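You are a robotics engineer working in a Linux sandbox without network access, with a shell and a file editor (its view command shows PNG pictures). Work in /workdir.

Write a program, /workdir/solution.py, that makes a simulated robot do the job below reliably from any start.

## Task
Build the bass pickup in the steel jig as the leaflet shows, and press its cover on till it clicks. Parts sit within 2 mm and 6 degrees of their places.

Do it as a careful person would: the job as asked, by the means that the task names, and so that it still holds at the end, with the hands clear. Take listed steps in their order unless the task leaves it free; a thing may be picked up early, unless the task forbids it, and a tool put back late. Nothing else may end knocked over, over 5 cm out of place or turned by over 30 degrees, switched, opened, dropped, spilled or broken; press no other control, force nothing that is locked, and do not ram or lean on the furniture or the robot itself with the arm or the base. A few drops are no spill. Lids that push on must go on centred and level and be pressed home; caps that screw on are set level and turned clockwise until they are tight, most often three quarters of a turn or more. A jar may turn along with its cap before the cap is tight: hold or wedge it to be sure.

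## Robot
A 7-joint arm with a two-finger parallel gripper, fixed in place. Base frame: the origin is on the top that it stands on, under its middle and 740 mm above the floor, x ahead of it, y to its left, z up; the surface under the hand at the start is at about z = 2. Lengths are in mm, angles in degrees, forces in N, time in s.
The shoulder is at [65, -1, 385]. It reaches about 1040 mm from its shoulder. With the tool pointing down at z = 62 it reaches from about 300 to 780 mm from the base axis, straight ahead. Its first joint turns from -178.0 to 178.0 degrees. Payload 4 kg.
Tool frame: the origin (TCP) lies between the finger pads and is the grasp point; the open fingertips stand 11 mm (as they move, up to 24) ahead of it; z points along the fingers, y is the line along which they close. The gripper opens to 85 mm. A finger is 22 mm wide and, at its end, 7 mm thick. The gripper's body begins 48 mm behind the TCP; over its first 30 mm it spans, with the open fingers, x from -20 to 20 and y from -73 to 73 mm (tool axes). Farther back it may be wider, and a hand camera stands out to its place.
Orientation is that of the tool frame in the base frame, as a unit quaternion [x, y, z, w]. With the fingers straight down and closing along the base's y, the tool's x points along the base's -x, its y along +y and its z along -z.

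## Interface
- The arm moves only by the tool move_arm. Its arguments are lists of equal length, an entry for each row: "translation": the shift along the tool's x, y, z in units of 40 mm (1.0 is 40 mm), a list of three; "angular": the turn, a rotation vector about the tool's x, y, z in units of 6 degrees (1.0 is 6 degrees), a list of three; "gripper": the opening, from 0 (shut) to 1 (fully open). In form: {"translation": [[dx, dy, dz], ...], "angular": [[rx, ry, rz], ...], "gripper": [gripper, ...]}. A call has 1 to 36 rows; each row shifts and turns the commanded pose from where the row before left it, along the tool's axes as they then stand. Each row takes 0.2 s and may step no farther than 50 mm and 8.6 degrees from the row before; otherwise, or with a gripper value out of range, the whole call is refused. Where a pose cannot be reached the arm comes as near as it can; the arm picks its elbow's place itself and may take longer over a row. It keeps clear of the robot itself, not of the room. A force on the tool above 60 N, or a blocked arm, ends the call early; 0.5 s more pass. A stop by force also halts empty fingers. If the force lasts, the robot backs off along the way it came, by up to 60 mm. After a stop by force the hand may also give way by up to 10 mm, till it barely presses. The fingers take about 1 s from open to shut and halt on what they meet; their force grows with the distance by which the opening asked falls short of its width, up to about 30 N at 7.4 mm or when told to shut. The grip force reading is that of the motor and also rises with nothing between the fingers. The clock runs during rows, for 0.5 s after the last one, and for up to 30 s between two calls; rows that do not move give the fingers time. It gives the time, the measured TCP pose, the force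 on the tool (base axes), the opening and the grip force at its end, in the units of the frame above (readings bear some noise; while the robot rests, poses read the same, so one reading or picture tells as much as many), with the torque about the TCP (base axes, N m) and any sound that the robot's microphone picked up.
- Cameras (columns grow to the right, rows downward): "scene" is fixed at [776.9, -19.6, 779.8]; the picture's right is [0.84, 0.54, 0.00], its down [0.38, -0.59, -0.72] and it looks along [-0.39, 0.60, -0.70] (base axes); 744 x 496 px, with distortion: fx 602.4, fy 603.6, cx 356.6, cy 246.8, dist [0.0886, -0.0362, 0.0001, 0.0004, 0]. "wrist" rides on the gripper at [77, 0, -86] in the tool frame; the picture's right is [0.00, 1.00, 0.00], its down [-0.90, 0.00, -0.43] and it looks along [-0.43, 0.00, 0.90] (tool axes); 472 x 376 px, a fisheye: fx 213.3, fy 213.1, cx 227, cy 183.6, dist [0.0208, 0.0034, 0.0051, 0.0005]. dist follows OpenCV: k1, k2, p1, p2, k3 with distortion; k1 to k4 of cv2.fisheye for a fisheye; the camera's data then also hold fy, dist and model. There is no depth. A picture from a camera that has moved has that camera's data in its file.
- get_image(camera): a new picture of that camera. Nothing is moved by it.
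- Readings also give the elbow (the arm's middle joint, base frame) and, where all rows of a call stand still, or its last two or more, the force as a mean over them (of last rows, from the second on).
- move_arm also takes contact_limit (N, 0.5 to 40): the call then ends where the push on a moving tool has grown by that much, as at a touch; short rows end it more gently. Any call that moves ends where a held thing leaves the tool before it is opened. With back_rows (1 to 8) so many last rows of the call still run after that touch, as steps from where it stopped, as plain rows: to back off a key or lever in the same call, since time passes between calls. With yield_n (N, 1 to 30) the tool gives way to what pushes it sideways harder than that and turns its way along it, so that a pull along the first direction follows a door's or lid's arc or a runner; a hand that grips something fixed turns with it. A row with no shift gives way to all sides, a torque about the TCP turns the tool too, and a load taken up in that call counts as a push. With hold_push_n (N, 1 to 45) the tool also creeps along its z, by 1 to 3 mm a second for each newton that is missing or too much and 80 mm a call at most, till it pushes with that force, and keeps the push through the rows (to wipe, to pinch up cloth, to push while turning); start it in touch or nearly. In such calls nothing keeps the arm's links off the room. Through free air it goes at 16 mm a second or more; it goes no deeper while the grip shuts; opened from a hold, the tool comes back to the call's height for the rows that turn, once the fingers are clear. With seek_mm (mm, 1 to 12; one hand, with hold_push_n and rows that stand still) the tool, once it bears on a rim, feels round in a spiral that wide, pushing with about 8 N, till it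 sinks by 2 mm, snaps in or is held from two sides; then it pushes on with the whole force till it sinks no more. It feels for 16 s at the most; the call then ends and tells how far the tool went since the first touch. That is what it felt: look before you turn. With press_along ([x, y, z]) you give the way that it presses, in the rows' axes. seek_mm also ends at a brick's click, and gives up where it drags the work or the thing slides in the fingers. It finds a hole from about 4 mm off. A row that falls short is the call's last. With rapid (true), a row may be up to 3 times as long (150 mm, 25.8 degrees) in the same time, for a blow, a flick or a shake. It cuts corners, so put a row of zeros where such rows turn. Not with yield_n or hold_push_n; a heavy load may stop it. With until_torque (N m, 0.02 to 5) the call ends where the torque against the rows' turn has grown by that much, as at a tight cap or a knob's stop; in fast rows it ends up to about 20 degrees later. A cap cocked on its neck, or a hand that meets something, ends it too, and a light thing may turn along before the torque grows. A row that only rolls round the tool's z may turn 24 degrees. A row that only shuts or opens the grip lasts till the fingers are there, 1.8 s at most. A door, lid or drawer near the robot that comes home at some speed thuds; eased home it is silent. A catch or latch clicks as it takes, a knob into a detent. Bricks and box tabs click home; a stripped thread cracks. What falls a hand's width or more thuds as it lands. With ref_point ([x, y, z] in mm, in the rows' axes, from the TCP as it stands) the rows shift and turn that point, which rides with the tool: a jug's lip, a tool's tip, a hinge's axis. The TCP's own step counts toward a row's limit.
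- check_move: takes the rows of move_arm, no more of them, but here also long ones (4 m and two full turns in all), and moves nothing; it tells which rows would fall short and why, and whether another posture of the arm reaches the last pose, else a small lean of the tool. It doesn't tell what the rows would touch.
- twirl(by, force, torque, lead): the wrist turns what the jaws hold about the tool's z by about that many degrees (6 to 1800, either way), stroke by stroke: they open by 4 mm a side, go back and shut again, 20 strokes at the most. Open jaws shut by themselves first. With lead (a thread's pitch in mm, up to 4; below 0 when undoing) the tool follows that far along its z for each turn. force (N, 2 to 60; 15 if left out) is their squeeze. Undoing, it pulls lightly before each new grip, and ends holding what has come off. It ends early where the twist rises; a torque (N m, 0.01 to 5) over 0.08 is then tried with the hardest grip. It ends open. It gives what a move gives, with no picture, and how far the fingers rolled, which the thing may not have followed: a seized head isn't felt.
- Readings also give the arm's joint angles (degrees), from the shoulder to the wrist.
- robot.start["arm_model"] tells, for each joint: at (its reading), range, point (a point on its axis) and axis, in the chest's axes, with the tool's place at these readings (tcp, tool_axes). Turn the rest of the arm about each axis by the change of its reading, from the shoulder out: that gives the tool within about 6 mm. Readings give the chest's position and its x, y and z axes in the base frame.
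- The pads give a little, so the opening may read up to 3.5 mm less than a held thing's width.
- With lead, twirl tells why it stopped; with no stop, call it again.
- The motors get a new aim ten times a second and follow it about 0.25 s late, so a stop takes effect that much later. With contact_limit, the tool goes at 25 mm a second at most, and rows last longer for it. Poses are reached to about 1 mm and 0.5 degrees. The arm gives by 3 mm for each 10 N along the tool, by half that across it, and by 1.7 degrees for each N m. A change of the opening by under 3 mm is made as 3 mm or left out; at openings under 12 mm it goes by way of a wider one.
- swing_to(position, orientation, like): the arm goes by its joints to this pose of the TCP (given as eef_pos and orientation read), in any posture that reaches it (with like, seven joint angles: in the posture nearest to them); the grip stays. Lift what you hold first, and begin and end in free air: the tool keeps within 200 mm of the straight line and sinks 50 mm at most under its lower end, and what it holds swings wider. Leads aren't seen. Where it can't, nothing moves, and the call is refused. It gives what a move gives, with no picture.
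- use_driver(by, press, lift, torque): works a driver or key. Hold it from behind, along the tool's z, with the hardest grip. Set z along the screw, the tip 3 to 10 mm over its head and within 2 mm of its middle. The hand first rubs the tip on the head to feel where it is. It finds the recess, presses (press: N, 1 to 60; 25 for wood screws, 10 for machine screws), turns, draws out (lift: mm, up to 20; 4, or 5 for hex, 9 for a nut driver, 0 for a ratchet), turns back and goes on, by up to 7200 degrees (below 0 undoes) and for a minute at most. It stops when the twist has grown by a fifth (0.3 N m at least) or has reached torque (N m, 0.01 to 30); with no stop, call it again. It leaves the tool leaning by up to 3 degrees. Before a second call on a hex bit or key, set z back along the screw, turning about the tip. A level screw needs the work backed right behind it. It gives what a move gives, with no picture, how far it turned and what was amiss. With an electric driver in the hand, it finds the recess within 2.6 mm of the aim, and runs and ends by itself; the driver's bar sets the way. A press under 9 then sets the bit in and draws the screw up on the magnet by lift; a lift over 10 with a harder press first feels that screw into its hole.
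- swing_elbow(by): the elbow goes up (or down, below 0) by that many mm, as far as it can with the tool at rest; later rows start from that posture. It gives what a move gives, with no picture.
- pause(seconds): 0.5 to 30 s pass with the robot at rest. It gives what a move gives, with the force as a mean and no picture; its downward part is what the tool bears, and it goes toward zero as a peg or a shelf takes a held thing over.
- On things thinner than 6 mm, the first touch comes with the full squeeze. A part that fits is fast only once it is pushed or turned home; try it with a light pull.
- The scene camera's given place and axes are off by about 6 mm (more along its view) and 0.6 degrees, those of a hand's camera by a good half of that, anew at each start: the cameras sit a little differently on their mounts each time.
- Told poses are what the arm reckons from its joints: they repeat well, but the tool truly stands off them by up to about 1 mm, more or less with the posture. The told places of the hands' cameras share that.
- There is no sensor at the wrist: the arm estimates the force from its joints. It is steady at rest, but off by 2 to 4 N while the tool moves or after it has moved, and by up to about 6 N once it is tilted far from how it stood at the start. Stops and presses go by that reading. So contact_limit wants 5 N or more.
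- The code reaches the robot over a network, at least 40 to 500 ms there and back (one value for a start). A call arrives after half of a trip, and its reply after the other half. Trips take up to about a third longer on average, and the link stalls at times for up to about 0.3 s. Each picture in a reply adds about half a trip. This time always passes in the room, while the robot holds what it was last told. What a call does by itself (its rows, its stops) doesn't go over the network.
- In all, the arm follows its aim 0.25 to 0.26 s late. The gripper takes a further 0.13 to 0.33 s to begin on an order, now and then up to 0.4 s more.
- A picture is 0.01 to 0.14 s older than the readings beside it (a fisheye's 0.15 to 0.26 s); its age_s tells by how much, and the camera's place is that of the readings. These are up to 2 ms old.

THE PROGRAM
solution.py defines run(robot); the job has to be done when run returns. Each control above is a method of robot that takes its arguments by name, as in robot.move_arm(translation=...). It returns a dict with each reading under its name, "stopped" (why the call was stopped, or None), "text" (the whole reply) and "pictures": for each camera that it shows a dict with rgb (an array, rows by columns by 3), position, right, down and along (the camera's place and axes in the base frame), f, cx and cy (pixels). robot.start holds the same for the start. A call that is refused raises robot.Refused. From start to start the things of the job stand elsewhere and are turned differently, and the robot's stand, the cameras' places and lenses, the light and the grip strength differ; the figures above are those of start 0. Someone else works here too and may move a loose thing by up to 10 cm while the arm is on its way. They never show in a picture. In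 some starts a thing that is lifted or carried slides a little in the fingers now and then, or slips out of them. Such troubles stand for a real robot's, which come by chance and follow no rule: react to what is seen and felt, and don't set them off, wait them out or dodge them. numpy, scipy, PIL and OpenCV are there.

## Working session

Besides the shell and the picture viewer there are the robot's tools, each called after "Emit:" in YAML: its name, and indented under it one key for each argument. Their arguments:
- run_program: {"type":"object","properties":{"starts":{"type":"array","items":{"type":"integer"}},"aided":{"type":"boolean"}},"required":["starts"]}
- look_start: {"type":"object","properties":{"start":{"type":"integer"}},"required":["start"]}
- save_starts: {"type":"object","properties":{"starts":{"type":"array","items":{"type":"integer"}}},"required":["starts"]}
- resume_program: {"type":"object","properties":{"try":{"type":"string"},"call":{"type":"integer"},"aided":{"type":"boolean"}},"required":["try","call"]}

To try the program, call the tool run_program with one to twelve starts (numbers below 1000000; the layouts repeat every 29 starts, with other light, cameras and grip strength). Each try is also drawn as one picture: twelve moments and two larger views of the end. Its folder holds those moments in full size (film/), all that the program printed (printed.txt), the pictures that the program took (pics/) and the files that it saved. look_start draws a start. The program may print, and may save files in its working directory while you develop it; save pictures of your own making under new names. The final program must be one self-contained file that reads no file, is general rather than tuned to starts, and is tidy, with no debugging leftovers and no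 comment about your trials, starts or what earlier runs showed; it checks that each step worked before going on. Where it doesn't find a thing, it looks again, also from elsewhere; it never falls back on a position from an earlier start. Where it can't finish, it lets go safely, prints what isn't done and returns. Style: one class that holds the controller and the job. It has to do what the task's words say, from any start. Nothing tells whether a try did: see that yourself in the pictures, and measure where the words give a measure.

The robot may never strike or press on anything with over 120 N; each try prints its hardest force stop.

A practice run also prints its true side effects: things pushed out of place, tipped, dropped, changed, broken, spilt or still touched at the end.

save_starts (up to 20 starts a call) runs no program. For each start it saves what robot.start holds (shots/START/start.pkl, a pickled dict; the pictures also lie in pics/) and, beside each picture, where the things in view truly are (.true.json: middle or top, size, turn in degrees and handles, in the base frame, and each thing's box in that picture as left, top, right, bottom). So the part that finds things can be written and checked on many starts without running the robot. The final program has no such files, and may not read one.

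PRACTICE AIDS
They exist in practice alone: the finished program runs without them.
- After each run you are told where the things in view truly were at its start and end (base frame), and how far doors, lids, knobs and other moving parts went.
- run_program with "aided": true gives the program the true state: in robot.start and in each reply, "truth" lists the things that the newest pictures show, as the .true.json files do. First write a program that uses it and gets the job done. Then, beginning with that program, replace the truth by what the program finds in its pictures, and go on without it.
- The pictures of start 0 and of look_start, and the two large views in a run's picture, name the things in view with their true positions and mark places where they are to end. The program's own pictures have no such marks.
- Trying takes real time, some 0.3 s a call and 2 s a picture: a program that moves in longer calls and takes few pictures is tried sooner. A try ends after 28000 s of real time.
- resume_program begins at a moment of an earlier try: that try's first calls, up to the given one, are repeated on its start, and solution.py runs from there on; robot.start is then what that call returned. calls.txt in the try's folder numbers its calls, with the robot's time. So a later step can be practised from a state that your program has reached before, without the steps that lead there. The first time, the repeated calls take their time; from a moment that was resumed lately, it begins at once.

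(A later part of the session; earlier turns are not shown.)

```bash
cd /workdir; for s in 61 62 63; do echo "=== $s"; grep -v "  move" runs/019_start$s/dbg.txt | grep -vE " jig [0-9]| hold |elbow" | cut -c1-330 | head -60; done
```

```text
=== 61
25  inspected 0.79 [445.21 429.11  15.72] 0.48565266654022154
25 STEP magnet 1 46.2
28  sighted magnet 0.9 [-0.23 -0.27  0.35  2.47 -1.03  0.07]
28  grasp [ 13.26   0.   -22.71  -0.   -10.    -0.  ] 38.0 26
38  seat magnet drop 0.0 gap 0.2 [-0.39 -0.44 -1.18  0.18  2.1  -0.08]
42  seated 0.83 [ 1.34 -0.45 -0.16  0.    0.03  0.02]
43  felt -0.2 0.3
43 STEP plate 1 70.6
46  sighted plate 0.88 [ 0.08  0.16  0.3  -0.49 -0.08 -0.01]
46  grasp [  -0.     -0.    -15.14    0.      0.   -180.  ] 65.0 2
55 INJECTED plate [32.15 46.58 32.56]
55 SETBACK injected slip
74 survey cover 537,617,17 t8 0.70; coil 437,571,16 t3 0.73; coil 547,395,13 t10 0.69; pole 549,301,11 t1 0.62; pole 336,204,18 t2 0.60; pole 277,405,11 t4 0.60; pole 280,186,10 t2 0.59; pole 307,581,18 t3 0.57; pole 378,259,19 t2 0.56; pole 390,316,18 t1 0.52; pole 419,207,18 t3 0.50;
83  on jig plate [36. 48.  3.] t18 s0.84 m0.44; plate [ 1. -1. 13.] t2 s0.24 m0.19; plate [ 1. -1. 13.] t4 s0.23 m0.14;
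83 STEP plate 1 130.6
86  sighted plate 0.91 [ 0.03  0.49  0.11  0.04 -0.28  0.32]
86  grasp [  -0.23   -0.4   -26.19   -5.22   -3.04 -119.53] 59.70995309995196 25
91 SETBACK stopped in row 1: the held thing left the tool; the commanded pose is now the measured one
110 survey plate 395,463,19 t16 0.45; cover 537,617,17 t8 0.73; coil 437,571,16 t0 0.76; coil 547,395,13 t9 0.66; pole 281,186,11 t2 0.66; pole 276,405,10 t1 0.61; pole 336,204,18 t0 0.61; pole 549,301,11 t0 0.59; pole 307,581,18 t1 0.57; pole 390,316,18 t2 0.50; pole 378,259,18 t3 0.46; pole 419,207,18 t2 0.45;
110 STEP plate 1 163.6
113  sighted plate 0.91 [-0.54 -0.7  -0.06 -0.09  0.26  0.1 ]
113  grasp [  0.     0.   -25.31   0.    -0.    60.39] 59.70995309995196 23
123  seat plate drop 0.0 gap -0.2 [ 0.05 -0.72 -0.42  0.52  0.23  0.1 ]
127  seated 0.81 [ 0.2  -0.7   0.09  0.02  0.06  0.02]
128  felt -0.6 -0.2
128 STEP coil 2 200.7
131  sighted coil 0.79 [-0.16  0.22  0.4  -0.41  0.42  0.02]
131  grasp [  -0.     -0.    -24.89    0.      0.   -180.  ] 33.8 2
141  seat coil drop 0.0 gap 0.2 [ 0.74  0.09 -0.02 -0.14 -0.24 -0.36]
145  seated 0.64 [ 0.02  0.06 -0.06 -0.    0.01 -0.14]
146  felt -0.7 -0.2
146 STEP coil 1 226.8
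149  sighted coil 0.79 [-0.9   0.21 -0.07  0.87  0.44 -0.23]
149  grasp [  -0.      0.    -24.89   -0.      0.   -180.  ] 33.8 13
153 SETBACK stopped in row 5: the held thing left the tool; the commanded pose is now the measured one
172 survey cover 537,617,16 t8 0.71; coil 559,406,11 t7 0.63; pole 306,581,18 t3 0.61; pole 277,405,11 t4 0.61; pole 378,259,19 t2 0.60; pole 336,203,18 t2 0.59; pole 549,301,11 t2 0.56; pole 280,186,10 t3 0.54; pole 419,207,18 t0 0.49; pole 390,316,19 t2 0.45;
172 STEP coil 1 262.8
175  sighted coil 0.83 [-0.06  0.51 -0.06  0.79  0.2   0.05]
175  grasp [ -0.     0.   -24.89  -0.    -0.    -0.  ] 33.8 13
187 INJECTED coil [  0.22 -11.5   26.28]
187 SETBACK injected slip
206 survey cover 537,617,17 t8 0.73; pole 276,405,10 t2 0.60; pole 280,186,10 t2 0.59; pole 549,301,11 t1 0.57; pole 336,204,19 t2 0.54; pole 307,581,18 t2 0.52; pole 378,260,18 t3 0.47; pole 390,316,18 t2 0.46; pole 419,207,18 t2 0.40; coil 346,694,16 t3 0.22;
206 STEP coil 1 313.5
209  sighted coil 0.84 [-6.56  6.57 -7.66 86.06 -1.64  3.36]
209 SETBACK there is no room to grasp the coil
228 survey cover 537,617,17 t8 0.71; pole 277,405,11 t4 0.61; pole 336,204,18 t0 0.60; pole 549,301,11 t2 0.58; pole 307,581,18 t4 0.58; pole 280,186,10 t3 0.56; pole 378,259,19 t2 0.54; pole 391,316,19 t2 0.50; pole 419,207,18 t1 0.45; coil 502,695,12 t8 0.22;
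228 STEP coil 1 353.6
231  sighted coil 0.36 [ 0.18 -5.33 -4.11 20.86  5.64 -3.88]
231 SETBACK the coil is not where it was
251 survey cover 537,617,17 t8 0.73; pole 280,186,11 t2 0.65; pole 549,301,11 t1 0.63; pole 276,405,10 t1 0.60; pole 336,204,19 t1 0.59; pole 307,581,18 t1 0.57; pole 390,316,19 t2 0.50; pole 378,260,19 t2 0.48; pole 419,207,19 t2 0.41; coil 325,696,11 t2 0.22;
251 STEP coil 1 395.1
254  sighted coil 0.32 [-8.86  3.27 -2.31 40.06 -0.96  0.34]
254 SETBACK the coil is not where it was
273 survey cover 537,617,17 t8 0.69; pole 336,204,19 t1 0.62; pole 277,405,11 t4 0.62; pole 280,186,10 t3 0.59; pole 307,581,18 t4 0.58; pole 549,301,11 t2 0.56; pole 378,259,19 t2 0.56; pole 390,316,19 t2 0.50; pole 419,207,19 t1 0.50; coil 505,697,9 t6 0.22;
273 STEP coil 1 434.5
276  sighted coil 0.37 [-0.68  0.68 -0.31  1.06 -0.05  0.42]
276 SETBACK the coil is not where it was
295 survey cover 537,617,17 t8 0.72; pole 280,186,10 t3 0.61; pole 276,405,10 t2 0.60; pole 336,204,18 t0 0.59; pole 549,301,11 t1 0.59; pole 307,581,18 t2 0.55; pole 378,260,18 t3 0.51; pole 390,316,18 t2 0.51; pole 419,207,18 t1 0.48; coil 324,696,10 t2 0.24;
295 STEP coil 1 474.2
298  sighted coil 0.34 [  0.35  -9.61   6.79 -54.17  -7.48  -3.86]
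=== 62
24  inspected 0.78 [528.89 473.02  17.06] 0.6456451046778804
24 STEP magnet 1 50.5
27  sighted magnet 0.91 [ 0.16 -0.03  0.96  0.55 -1.17 -0.02]
27  grasp [  1.26   0.   -22.71   0.   -10.     0.  ] 45.0 17
37  seat magnet drop 0.0 gap 0.3 [ 2.31 -0.24 -0.04  0.34  0.46 -0.1 ]
43  seat magnet drop 0.0 gap -0.6 [ 1.27 -0.37 -1.45  0.76  1.33 -0.04]
47  seated 0.78 [ 1.52  0.34 -0.06  0.    0.02  0.11]
48  felt -0.9 -0.4
48 STEP plate 1 91.7
51  sighted plate 0.88 [-0.14 -0.15 -0.07 -0.48 -0.27 -0.2 ]
51  grasp [   0.38   -0.    -16.02    7.85    0.   -179.83] 65.0 6
60 INJECTED plate [-25.56 -11.85  38.23]
60 SETBACK injected slip
79 survey cover 295,623,18 t9 0.80; coil 525,635,17 t2 0.76; coil 409,659,16 t0 0.74; pole 314,566,20 t3 0.69; pole 542,215,11 t0 0.68; pole 498,357,19 t0 0.63; pole 283,182,11 t3 0.60; pole 531,351,19 t1 0.58; pole 446,379,19 t1 0.58; pole 402,296,19 t0 0.56; pole 433,286,19 t0 0.53;
88  on jig plate [-31. -22.  12.] t19 s0.86 m0.49; plate [ 5.  1. 18.] t11 s0.26 m0.16; plate [ 0.  0. 13.] t0 s0.19 m0.15; plate [ 13. -10.  11.] t6 s0.28 m0.10;
88 STEP plate 1 163.8
91  sighted plate 0.87 [ 0.16 -0.28 -0.    0.23  0.27 -0.15]
91  grasp [  0.23  -0.4  -26.19  -2.63  -4.53 -60.35] 59.70995309995196 26
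101  seat plate drop 0.0 gap -0.7 [-0.05  0.2  -0.86  0.08  0.13 -0.07]
105  seated 0.79 [ 0.1   0.19 -0.37  0.03  0.04  0.01]
106  felt -0.5 0.2
106 STEP coil 2 195.8
109  sighted coil 0.79 [-0.01 -0.09  0.02 -2.38 -0.2  -0.15]
112  sighted coil 0.7 [ 0.01 -0.11  0.4  -0.61  0.39 -0.1 ]
112  grasp [   2.13   -3.36  -21.69   23.3   -12.38 -177.  ] 33.8 40
122  seat coil drop 0.0 gap 0.9 [0.02 0.01 0.74 0.97 0.16 0.66]
126  seated 0.81 [ 0.22  0.22  0.   -0.    0.01  0.6 ]
127  felt -0.7 -0.2
127 STEP coil 1 230.0
130  sighted coil 0.89 [ 0.08  0.11  0.7   0.62 -0.24 -0.15]
130  grasp [  0.     1.01 -15.23 -11.77  11.77  89.44] 85.0 71
145 INJECTED coil [ 0.11 10.99 22.81]
145 SETBACK injected slip
164 survey cover 294,623,17 t9 0.78; pole 402,296,19 t2 0.63; pole 314,566,19 t1 0.62; pole 283,182,11 t3 0.61; pole 433,286,19 t2 0.60; pole 542,215,11 t2 0.59; pole 498,358,19 t1 0.57; pole 530,351,20 t1 0.54; pole 447,378,19 t0 0.53; coil 321,703,-6 t12 0.22;
164 STEP coil 1 285.7
164 SETBACK there is no room to grasp the coil
183 survey cover 294,623,18 t9 0.79; pole 313,566,19 t2 0.66; pole 498,357,19 t0 0.65; pole 542,215,12 t0 0.65; pole 446,378,19 t1 0.61; pole 402,296,20 t1 0.59; pole 433,286,20 t0 0.57; pole 531,351,20 t1 0.56; pole 283,183,11 t2 0.55; coil 499,697,11 t4 0.21;
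183 STEP coil 1 322.4
186  sighted coil 0.41 [ -0.68  -2.31 -15.33  38.87   7.1   -1.7 ]
186 SETBACK the coil is not where it was
205 survey cover 294,623,17 t9 0.78; pole 283,182,11 t3 0.63; pole 402,296,19 t2 0.63; pole 314,565,19 t1 0.62; pole 498,358,20 t1 0.60; pole 433,287,19 t1 0.59; pole 543,216,11 t0 0.58; pole 530,351,20 t1 0.54; pole 446,378,19 t1 0.50; coil 314,696,12 t2 0.25;
205 STEP coil 1 367.2
208  sighted coil 0.43 [-13.63  -0.13  24.22  20.14  -0.91  -0.19]
208 SETBACK the coil is not where it was
227 survey cover 294,623,18 t9 0.80; pole 314,566,19 t3 0.70; pole 402,297,20 t1 0.64; pole 498,357,19 t1 0.63; pole 542,216,11 t0 0.62; pole 446,379,19 t1 0.60; pole 433,286,20 t0 0.57; pole 530,351,19 t1 0.56; pole 283,183,11 t3 0.54; coil 495,697,9 t14 0.22;
227 STEP coil 1 411.9
230  sighted coil 0.49 [  8.41  -7.19   2.26 -11.91 -23.7    3.71]
230 SETBACK the coil is not where it was
249 survey cover 294,623,17 t9 0.78; pole 314,566,19 t1 0.64; pole 498,357,20 t0 0.62; pole 402,296,19 t2 0.61; pole 433,286,19 t0 0.60; pole 283,182,11 t2 0.59; pole 542,216,11 t0 0.54; pole 531,351,19 t2 0.54; pole 446,378,19 t0 0.51; coil 325,696,11 t6 0.25;
249 STEP coil 1 457.5
252  sighted coil 0.32 [ -3.34  14.52   2.97 -20.88  -5.27   0.38]
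252 SETBACK the coil is not where it was
271 survey cover 295,623,18 t9 0.80; pole 314,566,20 t2 0.70; pole 542,215,12 t1 0.64; pole 283,182,11 t3 0.59; pole 433,286,20 t1 0.58; pole 402,296,19 t1 0.58; pole 446,378,19 t0 0.58; pole 498,357,20 t0 0.58; pole 530,351,20 t2 0.56; coil 495,697,11 t6 0.22;
271 STEP coil 1 502.2
274  sighted coil 0.34 [-6.12 -1.83 -1.68 19.34 -7.14 -0.35]
274 SETBACK the coil is not where it was
293 survey cover 294,623,17 t9 0.79; pole 283,182,11 t3 0.64; pole 402,296,19 t3 0.62; pole 314,565,19 t2 0.60; pole 498,357,20 t2 0.57; pole 433,286,19 t1 0.56; pole 542,216,11 t1 0.51; pole 530,350,20 t1 0.50; pole 446,378,19 t2 0.48; coil 323,697,9 t9 0.25;
293 STEP coil 1 547.1
296  sighted coil 0.36 [-3.72  3.15 -5.1  40.43  6.81 -5.06]
296 SETBACK the coil is not where it was
=== 63
24  inspected 0.82 [463.1  472.87  16.74] 0.7207795241448216
24 STEP magnet 1 43.0
27  sighted magnet 0.92 [-0.09 -0.01  0.52  1.79 -1.18 -0.2 ]
27  grasp [  1.26   0.   -22.71  -0.   -10.    -0.  ] 45.0 13
37  seat magnet drop 0.0 gap 13.0 [-0.53 -1.33  5.92 -4.68 10.65  2.32]
42 INJECTED magnet [-0.33 -0.37 20.55]
42 SETBACK injected slip
61 survey plate 232,485,9 t6 0.64; cover 245,673,17 t9 0.78; magnet 356,671,3 t6 0.39; coil 503,654,13 t7 0.57; pole 502,337,10 t2 0.61; pole 232,340,10 t3 0.59; pole 231,265,10 t3 0.58; pole 280,402,19 t2 0.57; pole 455,602,18 t1 0.54; pole 325,530,19 t2 0.54; pole 352,421,19 t2 0.53; pole 348,567,19 t0 0.51; coil 384,754,16 t3
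61 STEP magnet 1 84.1
61 SETBACK there is no room to grasp the magnet
80 survey plate 232,485,8 t6 0.62; cover 245,673,18 t9 0.77; magnet 498,653,15 t8 0.44; coil 356,669,16 t3 0.68; pole 232,340,10 t3 0.64; pole 231,265,10 t3 0.61; pole 501,337,11 t1 0.59; pole 455,602,18 t1 0.57; pole 280,402,18 t2 0.57; pole 325,530,18 t2 0.55; pole 347,567,19 t0 0.55; pole 352,421,19 t1 0.49; coil 324,744,18 t
80 STEP magnet 1 117.5
83  sighted magnet 0.51 [ -6.49  -7.69 -10.4   -5.44 -19.32  -2.61]
83 SETBACK the magnet is not where it was
102 survey plate 232,485,9 t6 0.64; cover 245,673,18 t9 0.78; coil 356,669,16 t4 0.74; coil 503,654,13 t7 0.57; pole 455,602,19 t2 0.58; pole 502,337,11 t1 0.58; pole 232,340,10 t0 0.57; pole 231,265,10 t3 0.57; pole 280,402,19 t1 0.56; pole 352,421,19 t1 0.52; pole 347,567,19 t0 0.51; pole 325,530,18 t1 0.50; magnet 515,773,41 
102 STEP magnet 1 155.2
105  sighted magnet 0.62 [ 9.95 -3.66 20.87  1.73 -2.95  1.26]
108  sighted magnet 0.77 [ 4.68 -1.62  9.9   4.   -1.66  0.2 ]
108  grasp [-23.42   0.   -22.15  -0.    45.     0.  ] 45.0 113
113 SETBACK the fingers missed the magnet
132 survey plate 232,485,9 t6 0.62; cover 245,673,18 t9 0.77; magnet 498,653,19 t19 0.40; coil 356,669,16 t2 0.66; pole 232,340,10 t2 0.62; pole 231,265,10 t3 0.62; pole 501,337,11 t1 0.59; pole 325,530,19 t2 0.57; pole 280,402,19 t3 0.56; pole 456,602,18 t3 0.53; pole 347,567,18 t0 0.49; pole 352,421,19 t1 0.49; coil 325,745,16
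132 STEP magnet 1 204.2
135  sighted magnet 0.43 [-0.06  1.64 -0.06 -0.16  1.38  6.43]
135 SETBACK the magnet is not where it was
154 survey plate 232,485,9 t6 0.63; cover 244,673,17 t9 0.77; magnet 356,671,3 t5 0.39; coil 503,654,12 t7 0.56; pole 231,265,10 t3 0.60; pole 232,340,10 t2 0.58; pole 502,337,10 t1 0.57; pole 455,602,18 t2 0.55; pole 325,530,19 t1 0.55; pole 280,402,18 t0 0.54; pole 347,567,19 t1 0.53; pole 352,421,19 t1 0.52; coil 420,746,12 t
154 STEP magnet 1 240.9
154 SETBACK there is no room to grasp the magnet
173 survey plate 232,485,9 t6 0.62; cover 245,673,17 t9 0.76; magnet 497,650,24 t14 0.40; coil 356,669,16 t2 0.67; pole 232,340,10 t3 0.65; pole 502,337,11 t1 0.60; pole 231,265,10 t4 0.59; pole 280,402,19 t2 0.58; pole 325,530,19 t1 0.56; pole 456,602,18 t3 0.55; pole 347,567,19 t0 0.51; pole 352,421,19 t1 0.48; coil 299,746,14
173 STEP magnet 1 274.1
176  sighted magnet 0.35 [-0.94 -2.19  0.42 -0.12  0.34  4.04]
176 SETBACK the magnet is not where it was
195 survey plate 232,485,9 t6 0.64; cover 245,673,17 t9 0.78; magnet 515,773,42 t10 0.38; coil 356,669,16 t5 0.74; coil 503,654,13 t8 0.56; pole 231,265,11 t3 0.60; pole 502,337,11 t2 0.58; pole 232,340,10 t1 0.58; pole 280,402,19 t2 0.55; pole 455,602,19 t1 0.54; pole 352,421,18 t1 0.54; pole 325,530,18 t2 0.51; pole 348,567,19
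195 STEP magnet 1 314.1
199  sighted magnet 0.73 [ 7.48 -4.23 21.49  1.65 -5.61  1.12]
202  sighted magnet 0.75 [ 6.22 -2.87 12.59 -5.29  1.24  0.01]
202  grasp [-27.54   0.   -23.27  -0.    35.    -0.  ] 45.0 117
207 SETBACK the fingers missed the magnet
226 survey plate 232,485,9 t6 0.61; cover 244,673,17 t9 0.78; magnet 499,655,10 t12 0.42; coil 356,669,15 t1 0.67; pole 231,265,11 t3 0.64; pole 232,340,10 t3 0.60; pole 501,337,11 t0 0.60; pole 280,402,19 t1 0.58; pole 455,602,19 t2 0.55; pole 325,530,18 t3 0.51; pole 347,567,19 t1 0.47; pole 352,421,18 t0 0.46; coil 295,745,17
226 STEP magnet 1 366.1
226 SETBACK there is no room to grasp the magnet
245 survey plate 232,485,9 t6 0.63; cover 245,673,18 t9 0.77; magnet 515,774,42 t11 0.40; coil 356,669,16 t4 0.73; coil 503,654,13 t7 0.56; pole 501,337,11 t1 0.59; pole 231,265,10 t4 0.55; pole 233,340,11 t2 0.55; pole 280,402,19 t1 0.51; pole 352,421,18 t2 0.51; pole 455,602,19 t3 0.51; pole 348,567,18 t0 0.49; pole 325,530,18
245 STEP magnet 1 399.7
248  sighted magnet 0.69 [ 6.13 -7.02 25.89  2.66 -4.26  0.31]
251  sighted magnet 0.76 [ 6.85 -0.94  9.08 -3.2  -1.01  0.64]
254  sighted magnet 0.7 [-0.48  2.61 -0.94 -1.01  2.88  0.39]
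254  grasp [ -3.52   0.   -22.8   -0.    40.     0.  ] 45.0 126
259 SETBACK the fingers missed the magnet
278 survey plate 232,485,9 t6 0.61; cover 245,673,18 t9 0.77; magnet 497,651,18 t10 0.45; coil 356,669,16 t2 0.67; pole 232,340,11 t3 0.63; pole 231,265,10 t2 0.60; pole 501,337,11 t1 0.60; pole 280,402,19 t2 0.55; pole 455,602,19 t2 0.52; pole 325,530,19 t2 0.51; pole 347,567,19 t1 0.51; pole 352,421,19 t0 0.47; coil 325,750,2 
278 STEP magnet 1 453.8
281  sighted magnet 0.58 [ -6.51  -6.71 -17.99  -8.95 -12.19  -7.03]
281 SETBACK the magnet is not where it was
300 survey plate 232,485,9 t6 0.63; cover 245,673,18 t9 0.77; magnet 515,773,42 t10 0.39; coil 356,669,16 t4 0.73; coil 503,654,13 t7 0.55; pole 232,340,11 t2 0.61; pole 502,337,11 t2 0.60; pole 231,265,11 t4 0.59; pole 455,602,19 t3 0.54; pole 280,402,19 t2 0.53; pole 352,421,19 t1 0.50; pole 325,530,19 t1 0.50; pole 347,567,19
300 STEP magnet 1 492.8
303  sighted magnet 0.73 [ 6.55 -4.4  21.86  2.27 -2.45  0.79]
306  sighted magnet 0.75 [ 4.55 -2.75 13.22  2.64  0.02  0.17]
306  grasp [-31.42   0.   -22.15  -0.    45.    -0.  ] 45.0 112
311 SETBACK the fingers missed the magnet
330 survey plate 232,485,9 t6 0.62; cover 245,673,17 t9 0.77; magnet 498,653,15 t9 0.45; coil 356,669,16 t1 0.67; pole 232,340,11 t3 0.61; pole 502,337,11 t1 0.58; pole 231,265,10 t2 0.56; pole 325,530,19 t2 0.55; pole 280,402,18 t1 0.53; pole 455,602,19 t0 0.49; pole 352,421,18 t0 0.48; pole 347,567,19 t1 0.47; coil 293,745,16 
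330 STEP magnet 1 544.6
333  sighted magnet 0.36 [ 0.15  1.31  0.   -0.31 -0.61 -0.53]
```

```bash
cd /workdir; for s in 64; do echo "=== $s"; grep -v "  move" runs/019_start$s/dbg.txt | grep -vE " jig [0-9]| hold |elbow|sighted| grasp " | cut -c1-330 | head -110; done; for s in 66 67; do echo "=== $s"; grep -v "  move" runs/019_start$s/dbg.txt | grep -vE " jig [0-9]| hold |elbow" | cut -c1-200 | head -14; done
```

```text
=== 64
24  inspected 0.78 [395.77 479.89  16.51] 0.6897139830214093
24 STEP magnet 1 42.9
37  seat magnet drop 0.0 gap 1.0 [ 0.65  0.26 -1.67  0.88 -4.08  0.02]
41  seated 0.8 [-1.25  0.26 -0.17 -0.   -0.03  0.  ]
42  felt -0.3 0.2
42 STEP plate 1 66.9
55  seat plate drop 0.0 gap -0.4 [-0.29 -0.17 -0.8   0.03 -0.36 -0.  ]
59  seated 0.76 [ 0.25 -0.22 -0.29  0.05 -0.09  0.07]
60  felt -0.8 -0.4
60 STEP coil 2 94.7
73  seat coil drop 0.0 gap 0.8 [-0.54  0.35  0.82 -0.17  0.01  0.18]
77  seated 0.67 [ 0.06  0.14 -0.08  0.   -0.    0.14]
78  felt 0.0 0.5
78 STEP coil 1 121.8
90 INJECTED coil [-50.47  42.18  41.79]
90 SETBACK injected slip
109 survey cover 279,639,18 t0 0.75; coil 444,527,24 t25 0.56; pole 297,382,19 t2 0.67; pole 225,396,10 t3 0.66; pole 504,439,11 t2 0.64; pole 226,481,10 t2 0.62; pole 361,361,19 t2 0.59; pole 461,466,20 t1 0.59; pole 255,256,18 t3 0.53; pole 386,353,19 t1 0.52;
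109 STEP coil 1 158.4
122  seat coil drop 5.2 gap 15.0 [-0.14 -0.49 14.12 -0.65  1.23 -0.09]
128  seat coil drop 6.5 gap 6.4 [ 0.13 -0.14  6.1  -0.48 -0.4   0.78]
132  seated 0.6 [ 0.77  0.12 -0.03 -0.   -0.01  0.3 ]
133  felt 0.0 0.4
133 STEP pole 8 196.1
144  seat pole drop 4.8 gap 4.0 [-0.15  0.04  3.97  0.17 -0.1  -0.09]
147  felt -0.2 0.1
147 STEP pole 7 219.3
162 INJECTED pole [-27.51  10.51  24.5 ]
162 SETBACK injected slip
181 survey cover 279,639,17 t0 0.74; pole 504,440,11 t2 0.66; pole 226,481,10 t2 0.65; pole 255,257,19 t2 0.63; pole 361,360,19 t1 0.60; pole 461,466,20 t2 0.57; pole 386,353,19 t0 0.56; lying pole 370,278,14 t0 0.13;
181 STEP pole 7 261.6
192  seat pole drop 4.2 gap 19.2 [-0.62  0.2  19.19  0.37 -0.09 -0.03]
196  seat pole drop 4.2 gap 19.2 [-0.17  0.05 19.22  0.27  0.06  0.14]
200  seat pole drop 4.2 gap 19.4 [ 0.42  0.06 19.38  0.06  0.2   0.  ]
204  seat pole drop 4.2 gap 19.3 [-1.63  0.25 19.33  0.12  0.14 -0.03]
208  seat pole drop 4.2 gap 19.6 [-0.93  1.81 19.59  0.15  0.2   0.04]
212  seat pole drop 4.2 gap 19.8 [-1.08  0.03 19.8  -0.1  -0.23 -0.09]
213  park [395.85 600.47  45.71] (array([-0., -0.,  0.]), np.float64(14.996794208015064)) 0.0
218 INJECTED pole [-27.62  10.61  53.98]
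218 SETBACK injected slip
237 survey cover 279,639,18 t0 0.77; pole 227,481,11 t2 0.62; pole 361,361,19 t0 0.58; pole 386,353,19 t0 0.56; pole 461,466,20 t1 0.53; pole 255,257,19 t2 0.52; lying pole 230,628,6 t0 0.14;
246  on jig pole [-28.  11.  22.] t0 s0.52 m0.42; lying pole [-12.  -9.  32.] t0 s0.71 m0.38; pole [ -9. -12.  21.] t0 s0.34 m0.25; lying pole [-69.  29.   9.] t0 s0.43 m0.24;
248  felt 0.2 0.5
248 STEP pole 6 353.6
259  seat pole drop 3.9 gap 23.7 [-0.27  0.34 23.7   0.34  0.06 -0.26]
263  seat pole drop 3.9 gap 23.4 [-0.4   0.45 23.43  0.29  0.28 -0.03]
267  seat pole drop 3.9 gap 23.4 [-0.41  0.37 23.42 -0.33 -0.08  0.39]
275 INJECTED pole [-10.22 -10.94  38.85]
275 SETBACK injected slip
280 INJECTED pole [-10.68 -11.43  80.54]
280 SETBACK injected slip
299 survey cover 279,639,18 t0 0.74; pole 255,256,19 t3 0.63; pole 361,361,19 t2 0.57; pole 461,466,20 t2 0.55; pole 386,353,19 t0 0.51;
308  on jig pole [-10. -12.  21.] t1 s0.33 m0.23; lying pole [-69.  29.   9.] t0 s0.38 m0.21; lying pole [-62.  35.   9.] t0 s0.34 m0.19; lying pole [67. 29. 10.] t0 s0.35 m0.18;
308 STEP pole 6 423.4
319  seat pole drop 4.5 gap 23.5 [-1.17  0.13 23.49  0.01 -0.03  0.09]
323  seat pole drop 4.4 gap 23.2 [-1.41  0.27 23.22  0.24  0.23 -0.09]
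327  seat pole drop 8.8 gap 23.2 [-0.11  0.82 23.19  0.32  0.28 -0.  ]
331  seat pole drop 4.4 gap 23.2 [-1.81  0.51 23.2   0.09 -0.26 -0.12]
335  seat pole drop 8.8 gap 23.5 [-0.5   1.3  23.45  0.23 -0.05 -0.02]
339  seat pole drop 8.8 gap 23.0 [-0.45 -0.71 23.01 -0.25  0.08 -0.1 ]
340  park [321.96 482.34  47.46] (array([-12.99,   7.5 ,   0.  ]), np.float64(59.997614197945424)) 0.0
344 STEP pole 6 466.2
355  seat pole drop 5.0 gap 23.6 [-0.71  0.51 23.54  0.08  0.35 -0.  ]
359  seat pole drop 5.0 gap 23.4 [-1.11 -0.19 23.39  0.19  0.25  0.01]
364 INJECTED pole [ -9.24 -10.94  46.1 ]
364 SETBACK injected slip
383 survey cover 279,639,18 t0 0.76; pole 361,361,19 t0 0.59; pole 461,466,20 t1 0.57; pole 386,353,19 t1 0.54; lying pole 230,628,6 t0 0.12; lying pole 449,274,13 t0 0.12;
393  on jig lying pole [-69.  29.   9.] t0 s0.43 m0.23; lying pole [-63.  35.   9.] t0 s0.39 m0.22; pole [ -9. -12.  21.] t1 s0.29 m0.20; pole [-130.  -67.    3.] t0 s0.25 m0.20;
393 STEP pole 6 526.2
404  seat pole drop 4.5 gap 23.5 [-0.91  0.66 23.52  0.09  0.26 -0.07]
408  seat pole drop 4.5 gap 23.6 [-0.54  0.58 23.62  0.11  0.05 -0.03]
412  seat pole drop 4.5 gap 23.1 [-0.28 -0.23 23.09 -0.27  0.11 -0.09]
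416  seat pole drop 4.5 gap 23.6 [-1.52  0.66 23.58 -0.25  0.08  0.  ]
420  seat pole drop 4.5 gap 23.5 [-0.58  1.08 23.45 -0.23  0.07 -0.01]
424  seat pole drop 4.5 gap 23.4 [-0.65 -0.4  23.36 -0.05  0.23 -0.06]
425  park [320.54 480.12  45.46] (array([-0., -0.,  0.]), np.float64(59.970444113351355)) 0.0
429 STEP pole 6 569.7
440  seat pole drop 4.7 gap 23.6 [-0.49  0.41 23.59  0.3   0.37 -0.03]
444  seat pole drop 4.7 gap 23.5 [-0.64  0.85 23.53  0.24  0.09 -0.25]
448  seat pole drop 4.7 gap 23.6 [ 0.02 -0.5  23.56  0.09  0.22 -0.06]
452  seat pole drop 4.7 gap 23.5 [-1.57  0.96 23.46  0.03 -0.04 -0.07]
456  seat pole drop 4.7 gap 23.8 [-0.91  1.11 23.78  0.05 -0.05 -0.07]
460  seat pole drop 4.7 gap 23.5 [-1.22 -0.66 23.45  0.06 -0.05 -0.09]
461  park [320.64 480.28  45.27] (array([-0., -0.,  0.]), np.float64(59.97044411335136)) 0.0
465 STEP pole 6 609.3
476  seat pole drop 5.2 gap 24.0 [-1.01  0.37 24.03 -0.08  0.09 -0.26]
480  seat pole drop 5.2 gap 23.8 [-0.57  0.79 23.79  0.17  0.32 -0.19]
484  seat pole drop 5.2 gap 23.5 [ 0.38  0.04 23.52  0.02  0.15 -0.05]
488  seat pole drop 5.1 gap 23.6 [-1.26 -0.12 23.6   0.03  0.15 -0.1 ]
492  seat pole drop 5.2 gap 23.8 [-1.3   1.57 23.8   0.04  0.14 -0.1 ]
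496  seat pole drop 5.2 gap 23.4 [-0.46 -0.29 23.39  0.07  0.13 -0.06]
497  park [320.82 480.59  44.79] (array([-0., -0.,  0.]), np.float64(59.97044411335136)) 0.0
501 STEP pole 6 648.4
512  seat pole drop 4.3 gap 23.3 [-0.82  0.87 23.26 -0.    0.22 -0.38]
516  seat pole drop 4.3 gap 23.2 [-0.92  0.09 23.2   0.01  0.19  0.06]
520  seat pole drop 4.3 gap 23.1 [-0.13  0.05 23.05  0.02  0.18  0.13]
524  seat pole drop 4.3 gap 23.3 [-1.56  0.22 23.32  0.27  0.25  0.11]
528  seat pole drop 4.3 gap 23.4 [-0.43  1.56 23.43  0.03 -0.15  0.08]
532  seat pole drop 4.3 gap 23.2 [-0.41 -0.65 23.23  0.04 -0.14  0.09]
533  park [320.77 480.51  45.65] (array([-0., -0.,  0.]), np.float64(59.970444113351355)) 0.0
537 STEP pole 6 687.7
548  seat pole drop 4.3 gap 23.8 [-0.82  0.08 23.75  0.21  0.33  0.26]
552  seat pole drop 4.3 gap 23.7 [-0.58  0.5  23.72  0.3   0.06  0.24]
556  seat pole drop 4.3 gap 23.7 [-0.66  0.5  23.69 -0.02  0.06 -0.04]
560  seat pole drop 4.3 gap 23.8 [-1.31 -0.56 23.83 -0.01  0.06 -0.05]
564  seat pole drop 4.3 gap 23.8 [-0.76  0.87 23.81 -0.    0.07 -0.1 ]
568  seat pole drop 4.3 gap 23.5 [-0.75 -0.53 23.51  0.01  0.07 -0.13]
569  park [320.85 480.64  45.69] (array([-0., -0.,  0.]), np.float64(59.970444113351355)) 0.0
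573 STEP pole 6 727.4
584  seat pole drop 4.8 gap 23.5 [-0.41  0.79 23.45  0.27  0.14 -0.22]
588  seat pole drop 4.8 gap 23.5 [-0.58  0.4  23.44  0.11 -0.02 -0.19]
=== 66
24  inspected 0.8 [445.16 479.81  16.56] 0.8791441334496409
24 STEP magnet 1 43.6
27  sighted magnet 0.9 [ 1.06 -0.13  0.71  2.43  1.05 -0.26]
27  grasp [  0.62  -0.   -22.02  -0.    -5.     0.  ] 45.0 7
36 INJECTED magnet [-27.11  16.88  33.82]
36 SETBACK injected slip
55 survey plate 312,463,16 t11 0.65; cover 340,669,18 t0 0.77; coil 528,702,18 t0 0.70; coil 547,560,14 t7 0.64; pole 285,378,11 t1 0.62; pole 309,587,19 t1 0.59; pole 379,372,20 t1 0.57; pole 420,379
55 STEP magnet 1 79.5
59  sighted magnet 0.73 [  8.8   -2.6   19.35  -4.62 -10.37   1.96]
62  sighted magnet 0.69 [ 4.24  1.85 -1.7  -0.07  0.34 -0.17]
62  grasp [-21.52   0.   -22.8    0.    40.    -0.  ] 45.0 157
67 SETBACK the fingers missed the magnet
86 survey plate 312,463,16 t11 0.64; cover 339,669,18 t0 0.76; magnet 524,704,26 t34 0.43; coil 547,560,14 t8 0.64; pole 379,372,19 t3 0.62; pole 285,378,11 t2 0.60; pole 473,326,19 t0 0.57; pole 424,
86 STEP magnet 1 134.6
=== 67
25  inspected 0.83 [345.03 480.79  16.82] 0.3552768119204792
25 STEP magnet 1 51.1
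28  sighted magnet 0.9 [-0.48 -0.29  0.95  0.58 -0.83 -0.21]
28  grasp [  1.26   0.   -22.71  -0.   -10.    -0.  ] 45.0 16
37 INJECTED magnet [-47.04  28.45  34.6 ]
37 SETBACK injected slip
42 INJECTED magnet [-17.29  14.49  77.63]
42 SETBACK injected slip
47 INJECTED magnet [-10.56  14.16 127.71]
47 SETBACK injected slip
66 survey plate 206,508,16 t16 0.66; cover 181,671,16 t8 0.71; magnet 442,597,17 t8 0.42; coil 427,701,19 t0 0.61; pole 244,630,19 t2 0.70; pole 206,378,19 t2 0.61; pole 327,359,19 t1 0.60; pole 329,5
66 STEP magnet 1 103.0
69  sighted magnet 0.48 [ 1.16  0.17 -1.88 -9.06  1.93  0.68]
69 SETBACK the magnet is not where it was
```

```bash
cd /workdir; sed -n '/^25 STEP/,/^43 /p;/^24 STEP/,/^43 /p' runs/019_start63/dbg.txt | cut -c1-260; cat dev/lib.py; cat dev/vcalls.py
```

```text
24 STEP magnet 1 43.0
25   move 7 [292.59 316.96  88.57] [-0.2  -0.06 -0.81 -0.15  0.16 -0.13] [ 52  46  -9 109  23  35   9] 45.3 45.2 [-0.4, -0.1, 2.4]   
27  sighted magnet 0.92 [-0.09 -0.01  0.52  1.79 -1.18 -0.2 ]
27  grasp [  1.26   0.   -22.71  -0.   -10.    -0.  ] 45.0 13
28   move 4 [294.71 316.41  57.14] [-0.92 -0.   -0.62  0.02 -0.36  0.23] [ 50  50  -9 108  24  31  10] 48.0 45.2 [0.7, 0.1, 1.5]   
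29   move 6 [294.71 316.41  44.14] [ 0.47  0.29 -0.13  0.18  0.13  0.14] [ 50  52  -8 108  24  29  10] 49.7 45.2 [-0.1, -2.0, 1.4]   
30   move 1 [294.79 316.56  44.16] [0.35 0.21 0.01 0.12 0.09 0.09] [ 50  52  -8 108  24  29  10] 51.1 32.0 [0.1, -2.0, 1.4]   
31   move 5 [294.86 316.66  69.14] [-0.07  0.04 -0.05  0.09  0.06  0.07] [ 49  49 -10 109  23  32  11] 52.6 32.0 [-0.9, -0.8, 0.5]   
32   move 8 [462.6  474.05  63.42] [ 0.52  0.33  0.43  0.12  0.15 -0.1 ] [ 45  68 -19  59  31  60  55] 54.8 32.0 [0.6, -0.4, 0.8]   
34  hold 0.86 [ 0.01  0.05  0.72 -0.08 -1.36 -0.13]
34  jig 0.78 [ 0.78 -0.2  -0.57 -0.01  0.07 -0.09]
35   move 11 [462.31 474.53  47.  ] [ 0.41  0.07 -1.68 -0.07 -0.17  0.25] [ 45  69 -19  60  31  58  55] 58.8 32.0 [-1.0, -1.6, 4.9]   
37  hold 0.69 [ -2.04   1.09  -5.77  -4.96 -10.46  -1.82]
37  seat magnet drop 0.0 gap 13.0 [-0.53 -1.33  5.92 -4.68 10.65  2.32]
38   move 3 [463.93 473.07  57.76] [ 0.23 -0.45  0.31 -0.15 -0.18  0.04] [ 37  70 -26  57  24  61  63] 61.8 34.9 [2.3, -1.1, 0.1]   
39   move 1 [463.77 473.05  57.68] [ 0.19 -0.19  0.1  -0.11 -0.12  0.03] [ 37  70 -26  57  24  61  63] 62.5 34.9 [2.3, -1.2, 0.2]   
40   move 1 [464.85 473.3   69.6 ] [-0.    0.04  0.8  -0.18 -0.03  0.01] [ 37  69 -26  56  24  62  63] 63.3 34.9 [0.4, 1.3, 0.6]   
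41   move 1 [467.22 473.78  94.24] [-0.05 -0.24  0.46  0.34  0.12  0.01] [ 37  68 -27  55  23  66  64] 64.5 0.0 [0.8, 0.3, 1.1]   
42   move 1 [467.15 473.73  94.11] [-0.07 -0.28  0.63  0.24  0.08  0.01] [ 37  68 -27  55  23  66  64] 65.3 0.0 [0.7, 0.4, 1.1]   
42 INJECTED magnet [-0.33 -0.37 20.55]
42 SETBACK injected slip
43   move 5 [467.08 473.66 123.93] [ 0.03  0.38 -0.31  0.17  0.06  0.01] [ 36  65 -27  54  23  69  64] 66.8 0.0 [0.6, -0.7, 2.0]   
import sys,glob,pickle,os
ROOT='/workdir/'; DBG=[]
def load(upto='z'):
    src='\n\n'.join(open(f).read() for f in sorted(glob.glob(ROOT+'src/*.py')) if os.path.basename(f)[0]<=upto)
    open(ROOT+'tmp/_all.py','w').write(src)
    g={'dbg':lambda *a: DBG.append(a)}; exec(compile(src,ROOT+'tmp/_all.py','exec'),g); return g
globals().update({k:v for k,v in load().items() if not k.startswith('__')})
NAMES={'pickup jig':'jig','bar magnet':'magnet','base plate':'plate','wound coil':'coil','pole piece':'pole','bass pickup cover':'cover','blue job board':'board'}
def true_pose(t):
    k=NAMES[t['name']]; dz={'jig':-7,'plate':-4.5,'board':-4}.get(k,0)
    return shift(*t['centre'])@turn('z',t['yaw'])@shift(0,0,dz)
def crop(view,pts_cam,box,z=6,col=(0,0,255)):
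    x0,y0,x1,y1=box
    im=cv2.resize(np.ascontiguousarray(view.lens['rgb'][y0:y1,x0:x1,::-1]),None,fx=z,fy=z,interpolation=cv2.INTER_CUBIC)
    for p in project(view.lens,pts_cam): cv2.circle(im,(int((p[0]-x0+.5)*z),int((p[1]-y0+.5)*z)),1,col,-1)
    return im
def tile(ims,n):
    h=max(i.shape[0] for i in ims); w=max(i.shape[1] for i in ims)
    ims=[np.pad(i,((0,h-i.shape[0]),(0,w-i.shape[1]),(0,0))) for i in ims]
    while len(ims)%n: ims.append(ims[0]*0)
    return np.vstack([np.hstack(ims[i:i+n]) for i in range(0,len(ims),n)])
import json
def layout(s):
    things=[]
    for f in sorted(glob.glob(ROOT+f'shots/{s%29}/**/*.true.json',recursive=True)):
        for t in json.load(open(f))['things']:
            t={k:v for k,v in t.items() if k in('name','centre','size','yaw','tilt')}
            if t not in things: things.append(t)
    return things
def true_board(things):
    m=[t for t in things if t['name']=='bar magnet'][0]
    return shift(*m['centre'][:2],6)@turn('z',m['yaw'])@shift(165,-70)
def tap(path):
    out=[]
    with open(path,'rb') as f:
        while True:
            try: n,kw,r=pickle.load(f)
            except EOFError: return out
            if isinstance(r,dict) and r.get('pictures'):
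                for p in r['pictures'].values(): p['rgb']=cv2.imdecode(p['rgb'],1)
            out.append((n,kw,r))
def tap_views(path):
    vs=[]
    for i,(n,kw,r) in enumerate(tap(path)):
        if not isinstance(r,dict): continue
        if 'eef_pos' in r: last=r
        if n=='get_image' and 'wrist' in r['pictures']: vs.append(make_view(r['pictures']['wrist'],last)); vs[-1].call=i; vs[-1].truth=r.get('truth')
    return vs
def surveys(only=None):
    for d in sorted(glob.glob(ROOT+'runs/*_start*')):
        run_,s=d.split('/')[-1].split('_start'); s=int(s)
        if only and s not in only: continue
        if run_=='008': vs=[make_view(l[1],l[2]) for l in pickle.load(open(d+'/shots.pkl','rb'))[0][:6]]
        elif run_>='009' and os.path.exists(d+'/tap.pkl'): vs=tap_views(d+'/tap.pkl')[:6]
        else: continue
        if len(vs)<6: continue
        c=d+'/mount.npy'
        if not os.path.exists(c): np.save(c,calibrate(vs))
        m=np.load(c)
        for v in vs: v.mount=m
        yield s,vs
class Fake:
    def __init__(s,start): s.start=start
def offline(s,vs):
    c=ROOT+f'tmp/job{s}.pkl'
    st=pickle.load(open(ROOT+f'shots/{s%29}/start.pkl','rb')); j=PickupBuilder(Fake(st))
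    if os.path.exists(c): j.__dict__.update(pickle.load(open(c,'rb'))); return j
    it=iter(vs); j.look=lambda: next(it); j.travel=lambda *a: True; j.inspect_jig=lambda: None; j.mount=vs[0].mount
    j.board=find_board(st['pictures'].values()); j.survey(); del j.look,j.travel,j.inspect_jig
    pickle.dump({k:v for k,v in j.__dict__.items() if k in('board','area','suspects','jig','loose','mount')},open(c,'wb'))
    return j
_V={}
def run_dir(name): return glob.glob(ROOT+f'runs/{name}*')[0]
def run_views(name):
    if name not in _V: _V[name]={v.call:v for v in tap_views(run_dir(name)+'/tap.pkl')}
    return _V[name]
def state(name,call):
    """the builder as it stood at the newest STEP at or before the call (or the first)"""
    d=run_dir(name); cs=sorted(int(f.split('_')[-1][:-4]) for f in glob.glob(d+'/state_*.pkl')); c=max([k for k in cs if k<=call] or cs[:1])
    s=int(d.split('start')[-1]); j=PickupBuilder(Fake(pickle.load(open(ROOT+f'shots/{s%29}/start.pkl','rb'))))
    j.__dict__.update(pickle.load(open(d+f'/state_{c}.pkl','rb'))); j.area=chart(j.board,380,320,2); j.suspects=j.suspects.astype(np.float32)
    for v in run_views(name).values(): v.mount=j.mount
    return j
def survey_views(name,call):
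    V=run_views(name); vs=[V[c] for c in sorted(V) if c<=call][-6:]
    for v in vs: v.colours=colours(v)
    return vs
from lib import *
# usage: vcalls.py run call... [-b x0,y0,x1,y1] [-z zoom] [-n cols]
a=sys.argv[1:]; box=(116,90,356,330); z=2; n=3
for f in('-b','-z','-n'):
    if f in a:
        i=a.index(f); v=a[i+1]; del a[i:i+2]
        if f=='-b': box=tuple(map(int,v.split(',')))
        elif f=='-z': z=float(v)
        else: n=int(v)
d=glob.glob(ROOT+f'runs/{a[0]}*')[0]
V={v.call:v for v in tap_views(d+'/tap.pkl')}
if len(a)==1: print(list(V)); sys.exit()
ims=[]
for c in map(int,a[1:]):
    c=min(V,key=lambda k:abs(k-c)) if c>=0 else sorted(V)[c]
    im=cv2.resize(np.ascontiguousarray(V[c].lens['rgb'][box[1]:box[3],box[0]:box[2],::-1]),None,fx=z,fy=z,interpolation=cv2.INTER_CUBIC)
    cv2.putText(im,str(c),(5,20),0,0.7,(0,255,255),2); ims.append(im)
cv2.imwrite(ROOT+'tmp/a.png',tile(ims,n))
```

```bash
cd /workdir/dev; python vcalls.py 019_start63 34 37 -z 3 -n 2; cp ../tmp/a.png ../tmp/b.png; python vcalls.py 019_start64 240 243 246 302 305 308 -z 2 -n 3
```

```text
(no output)
```

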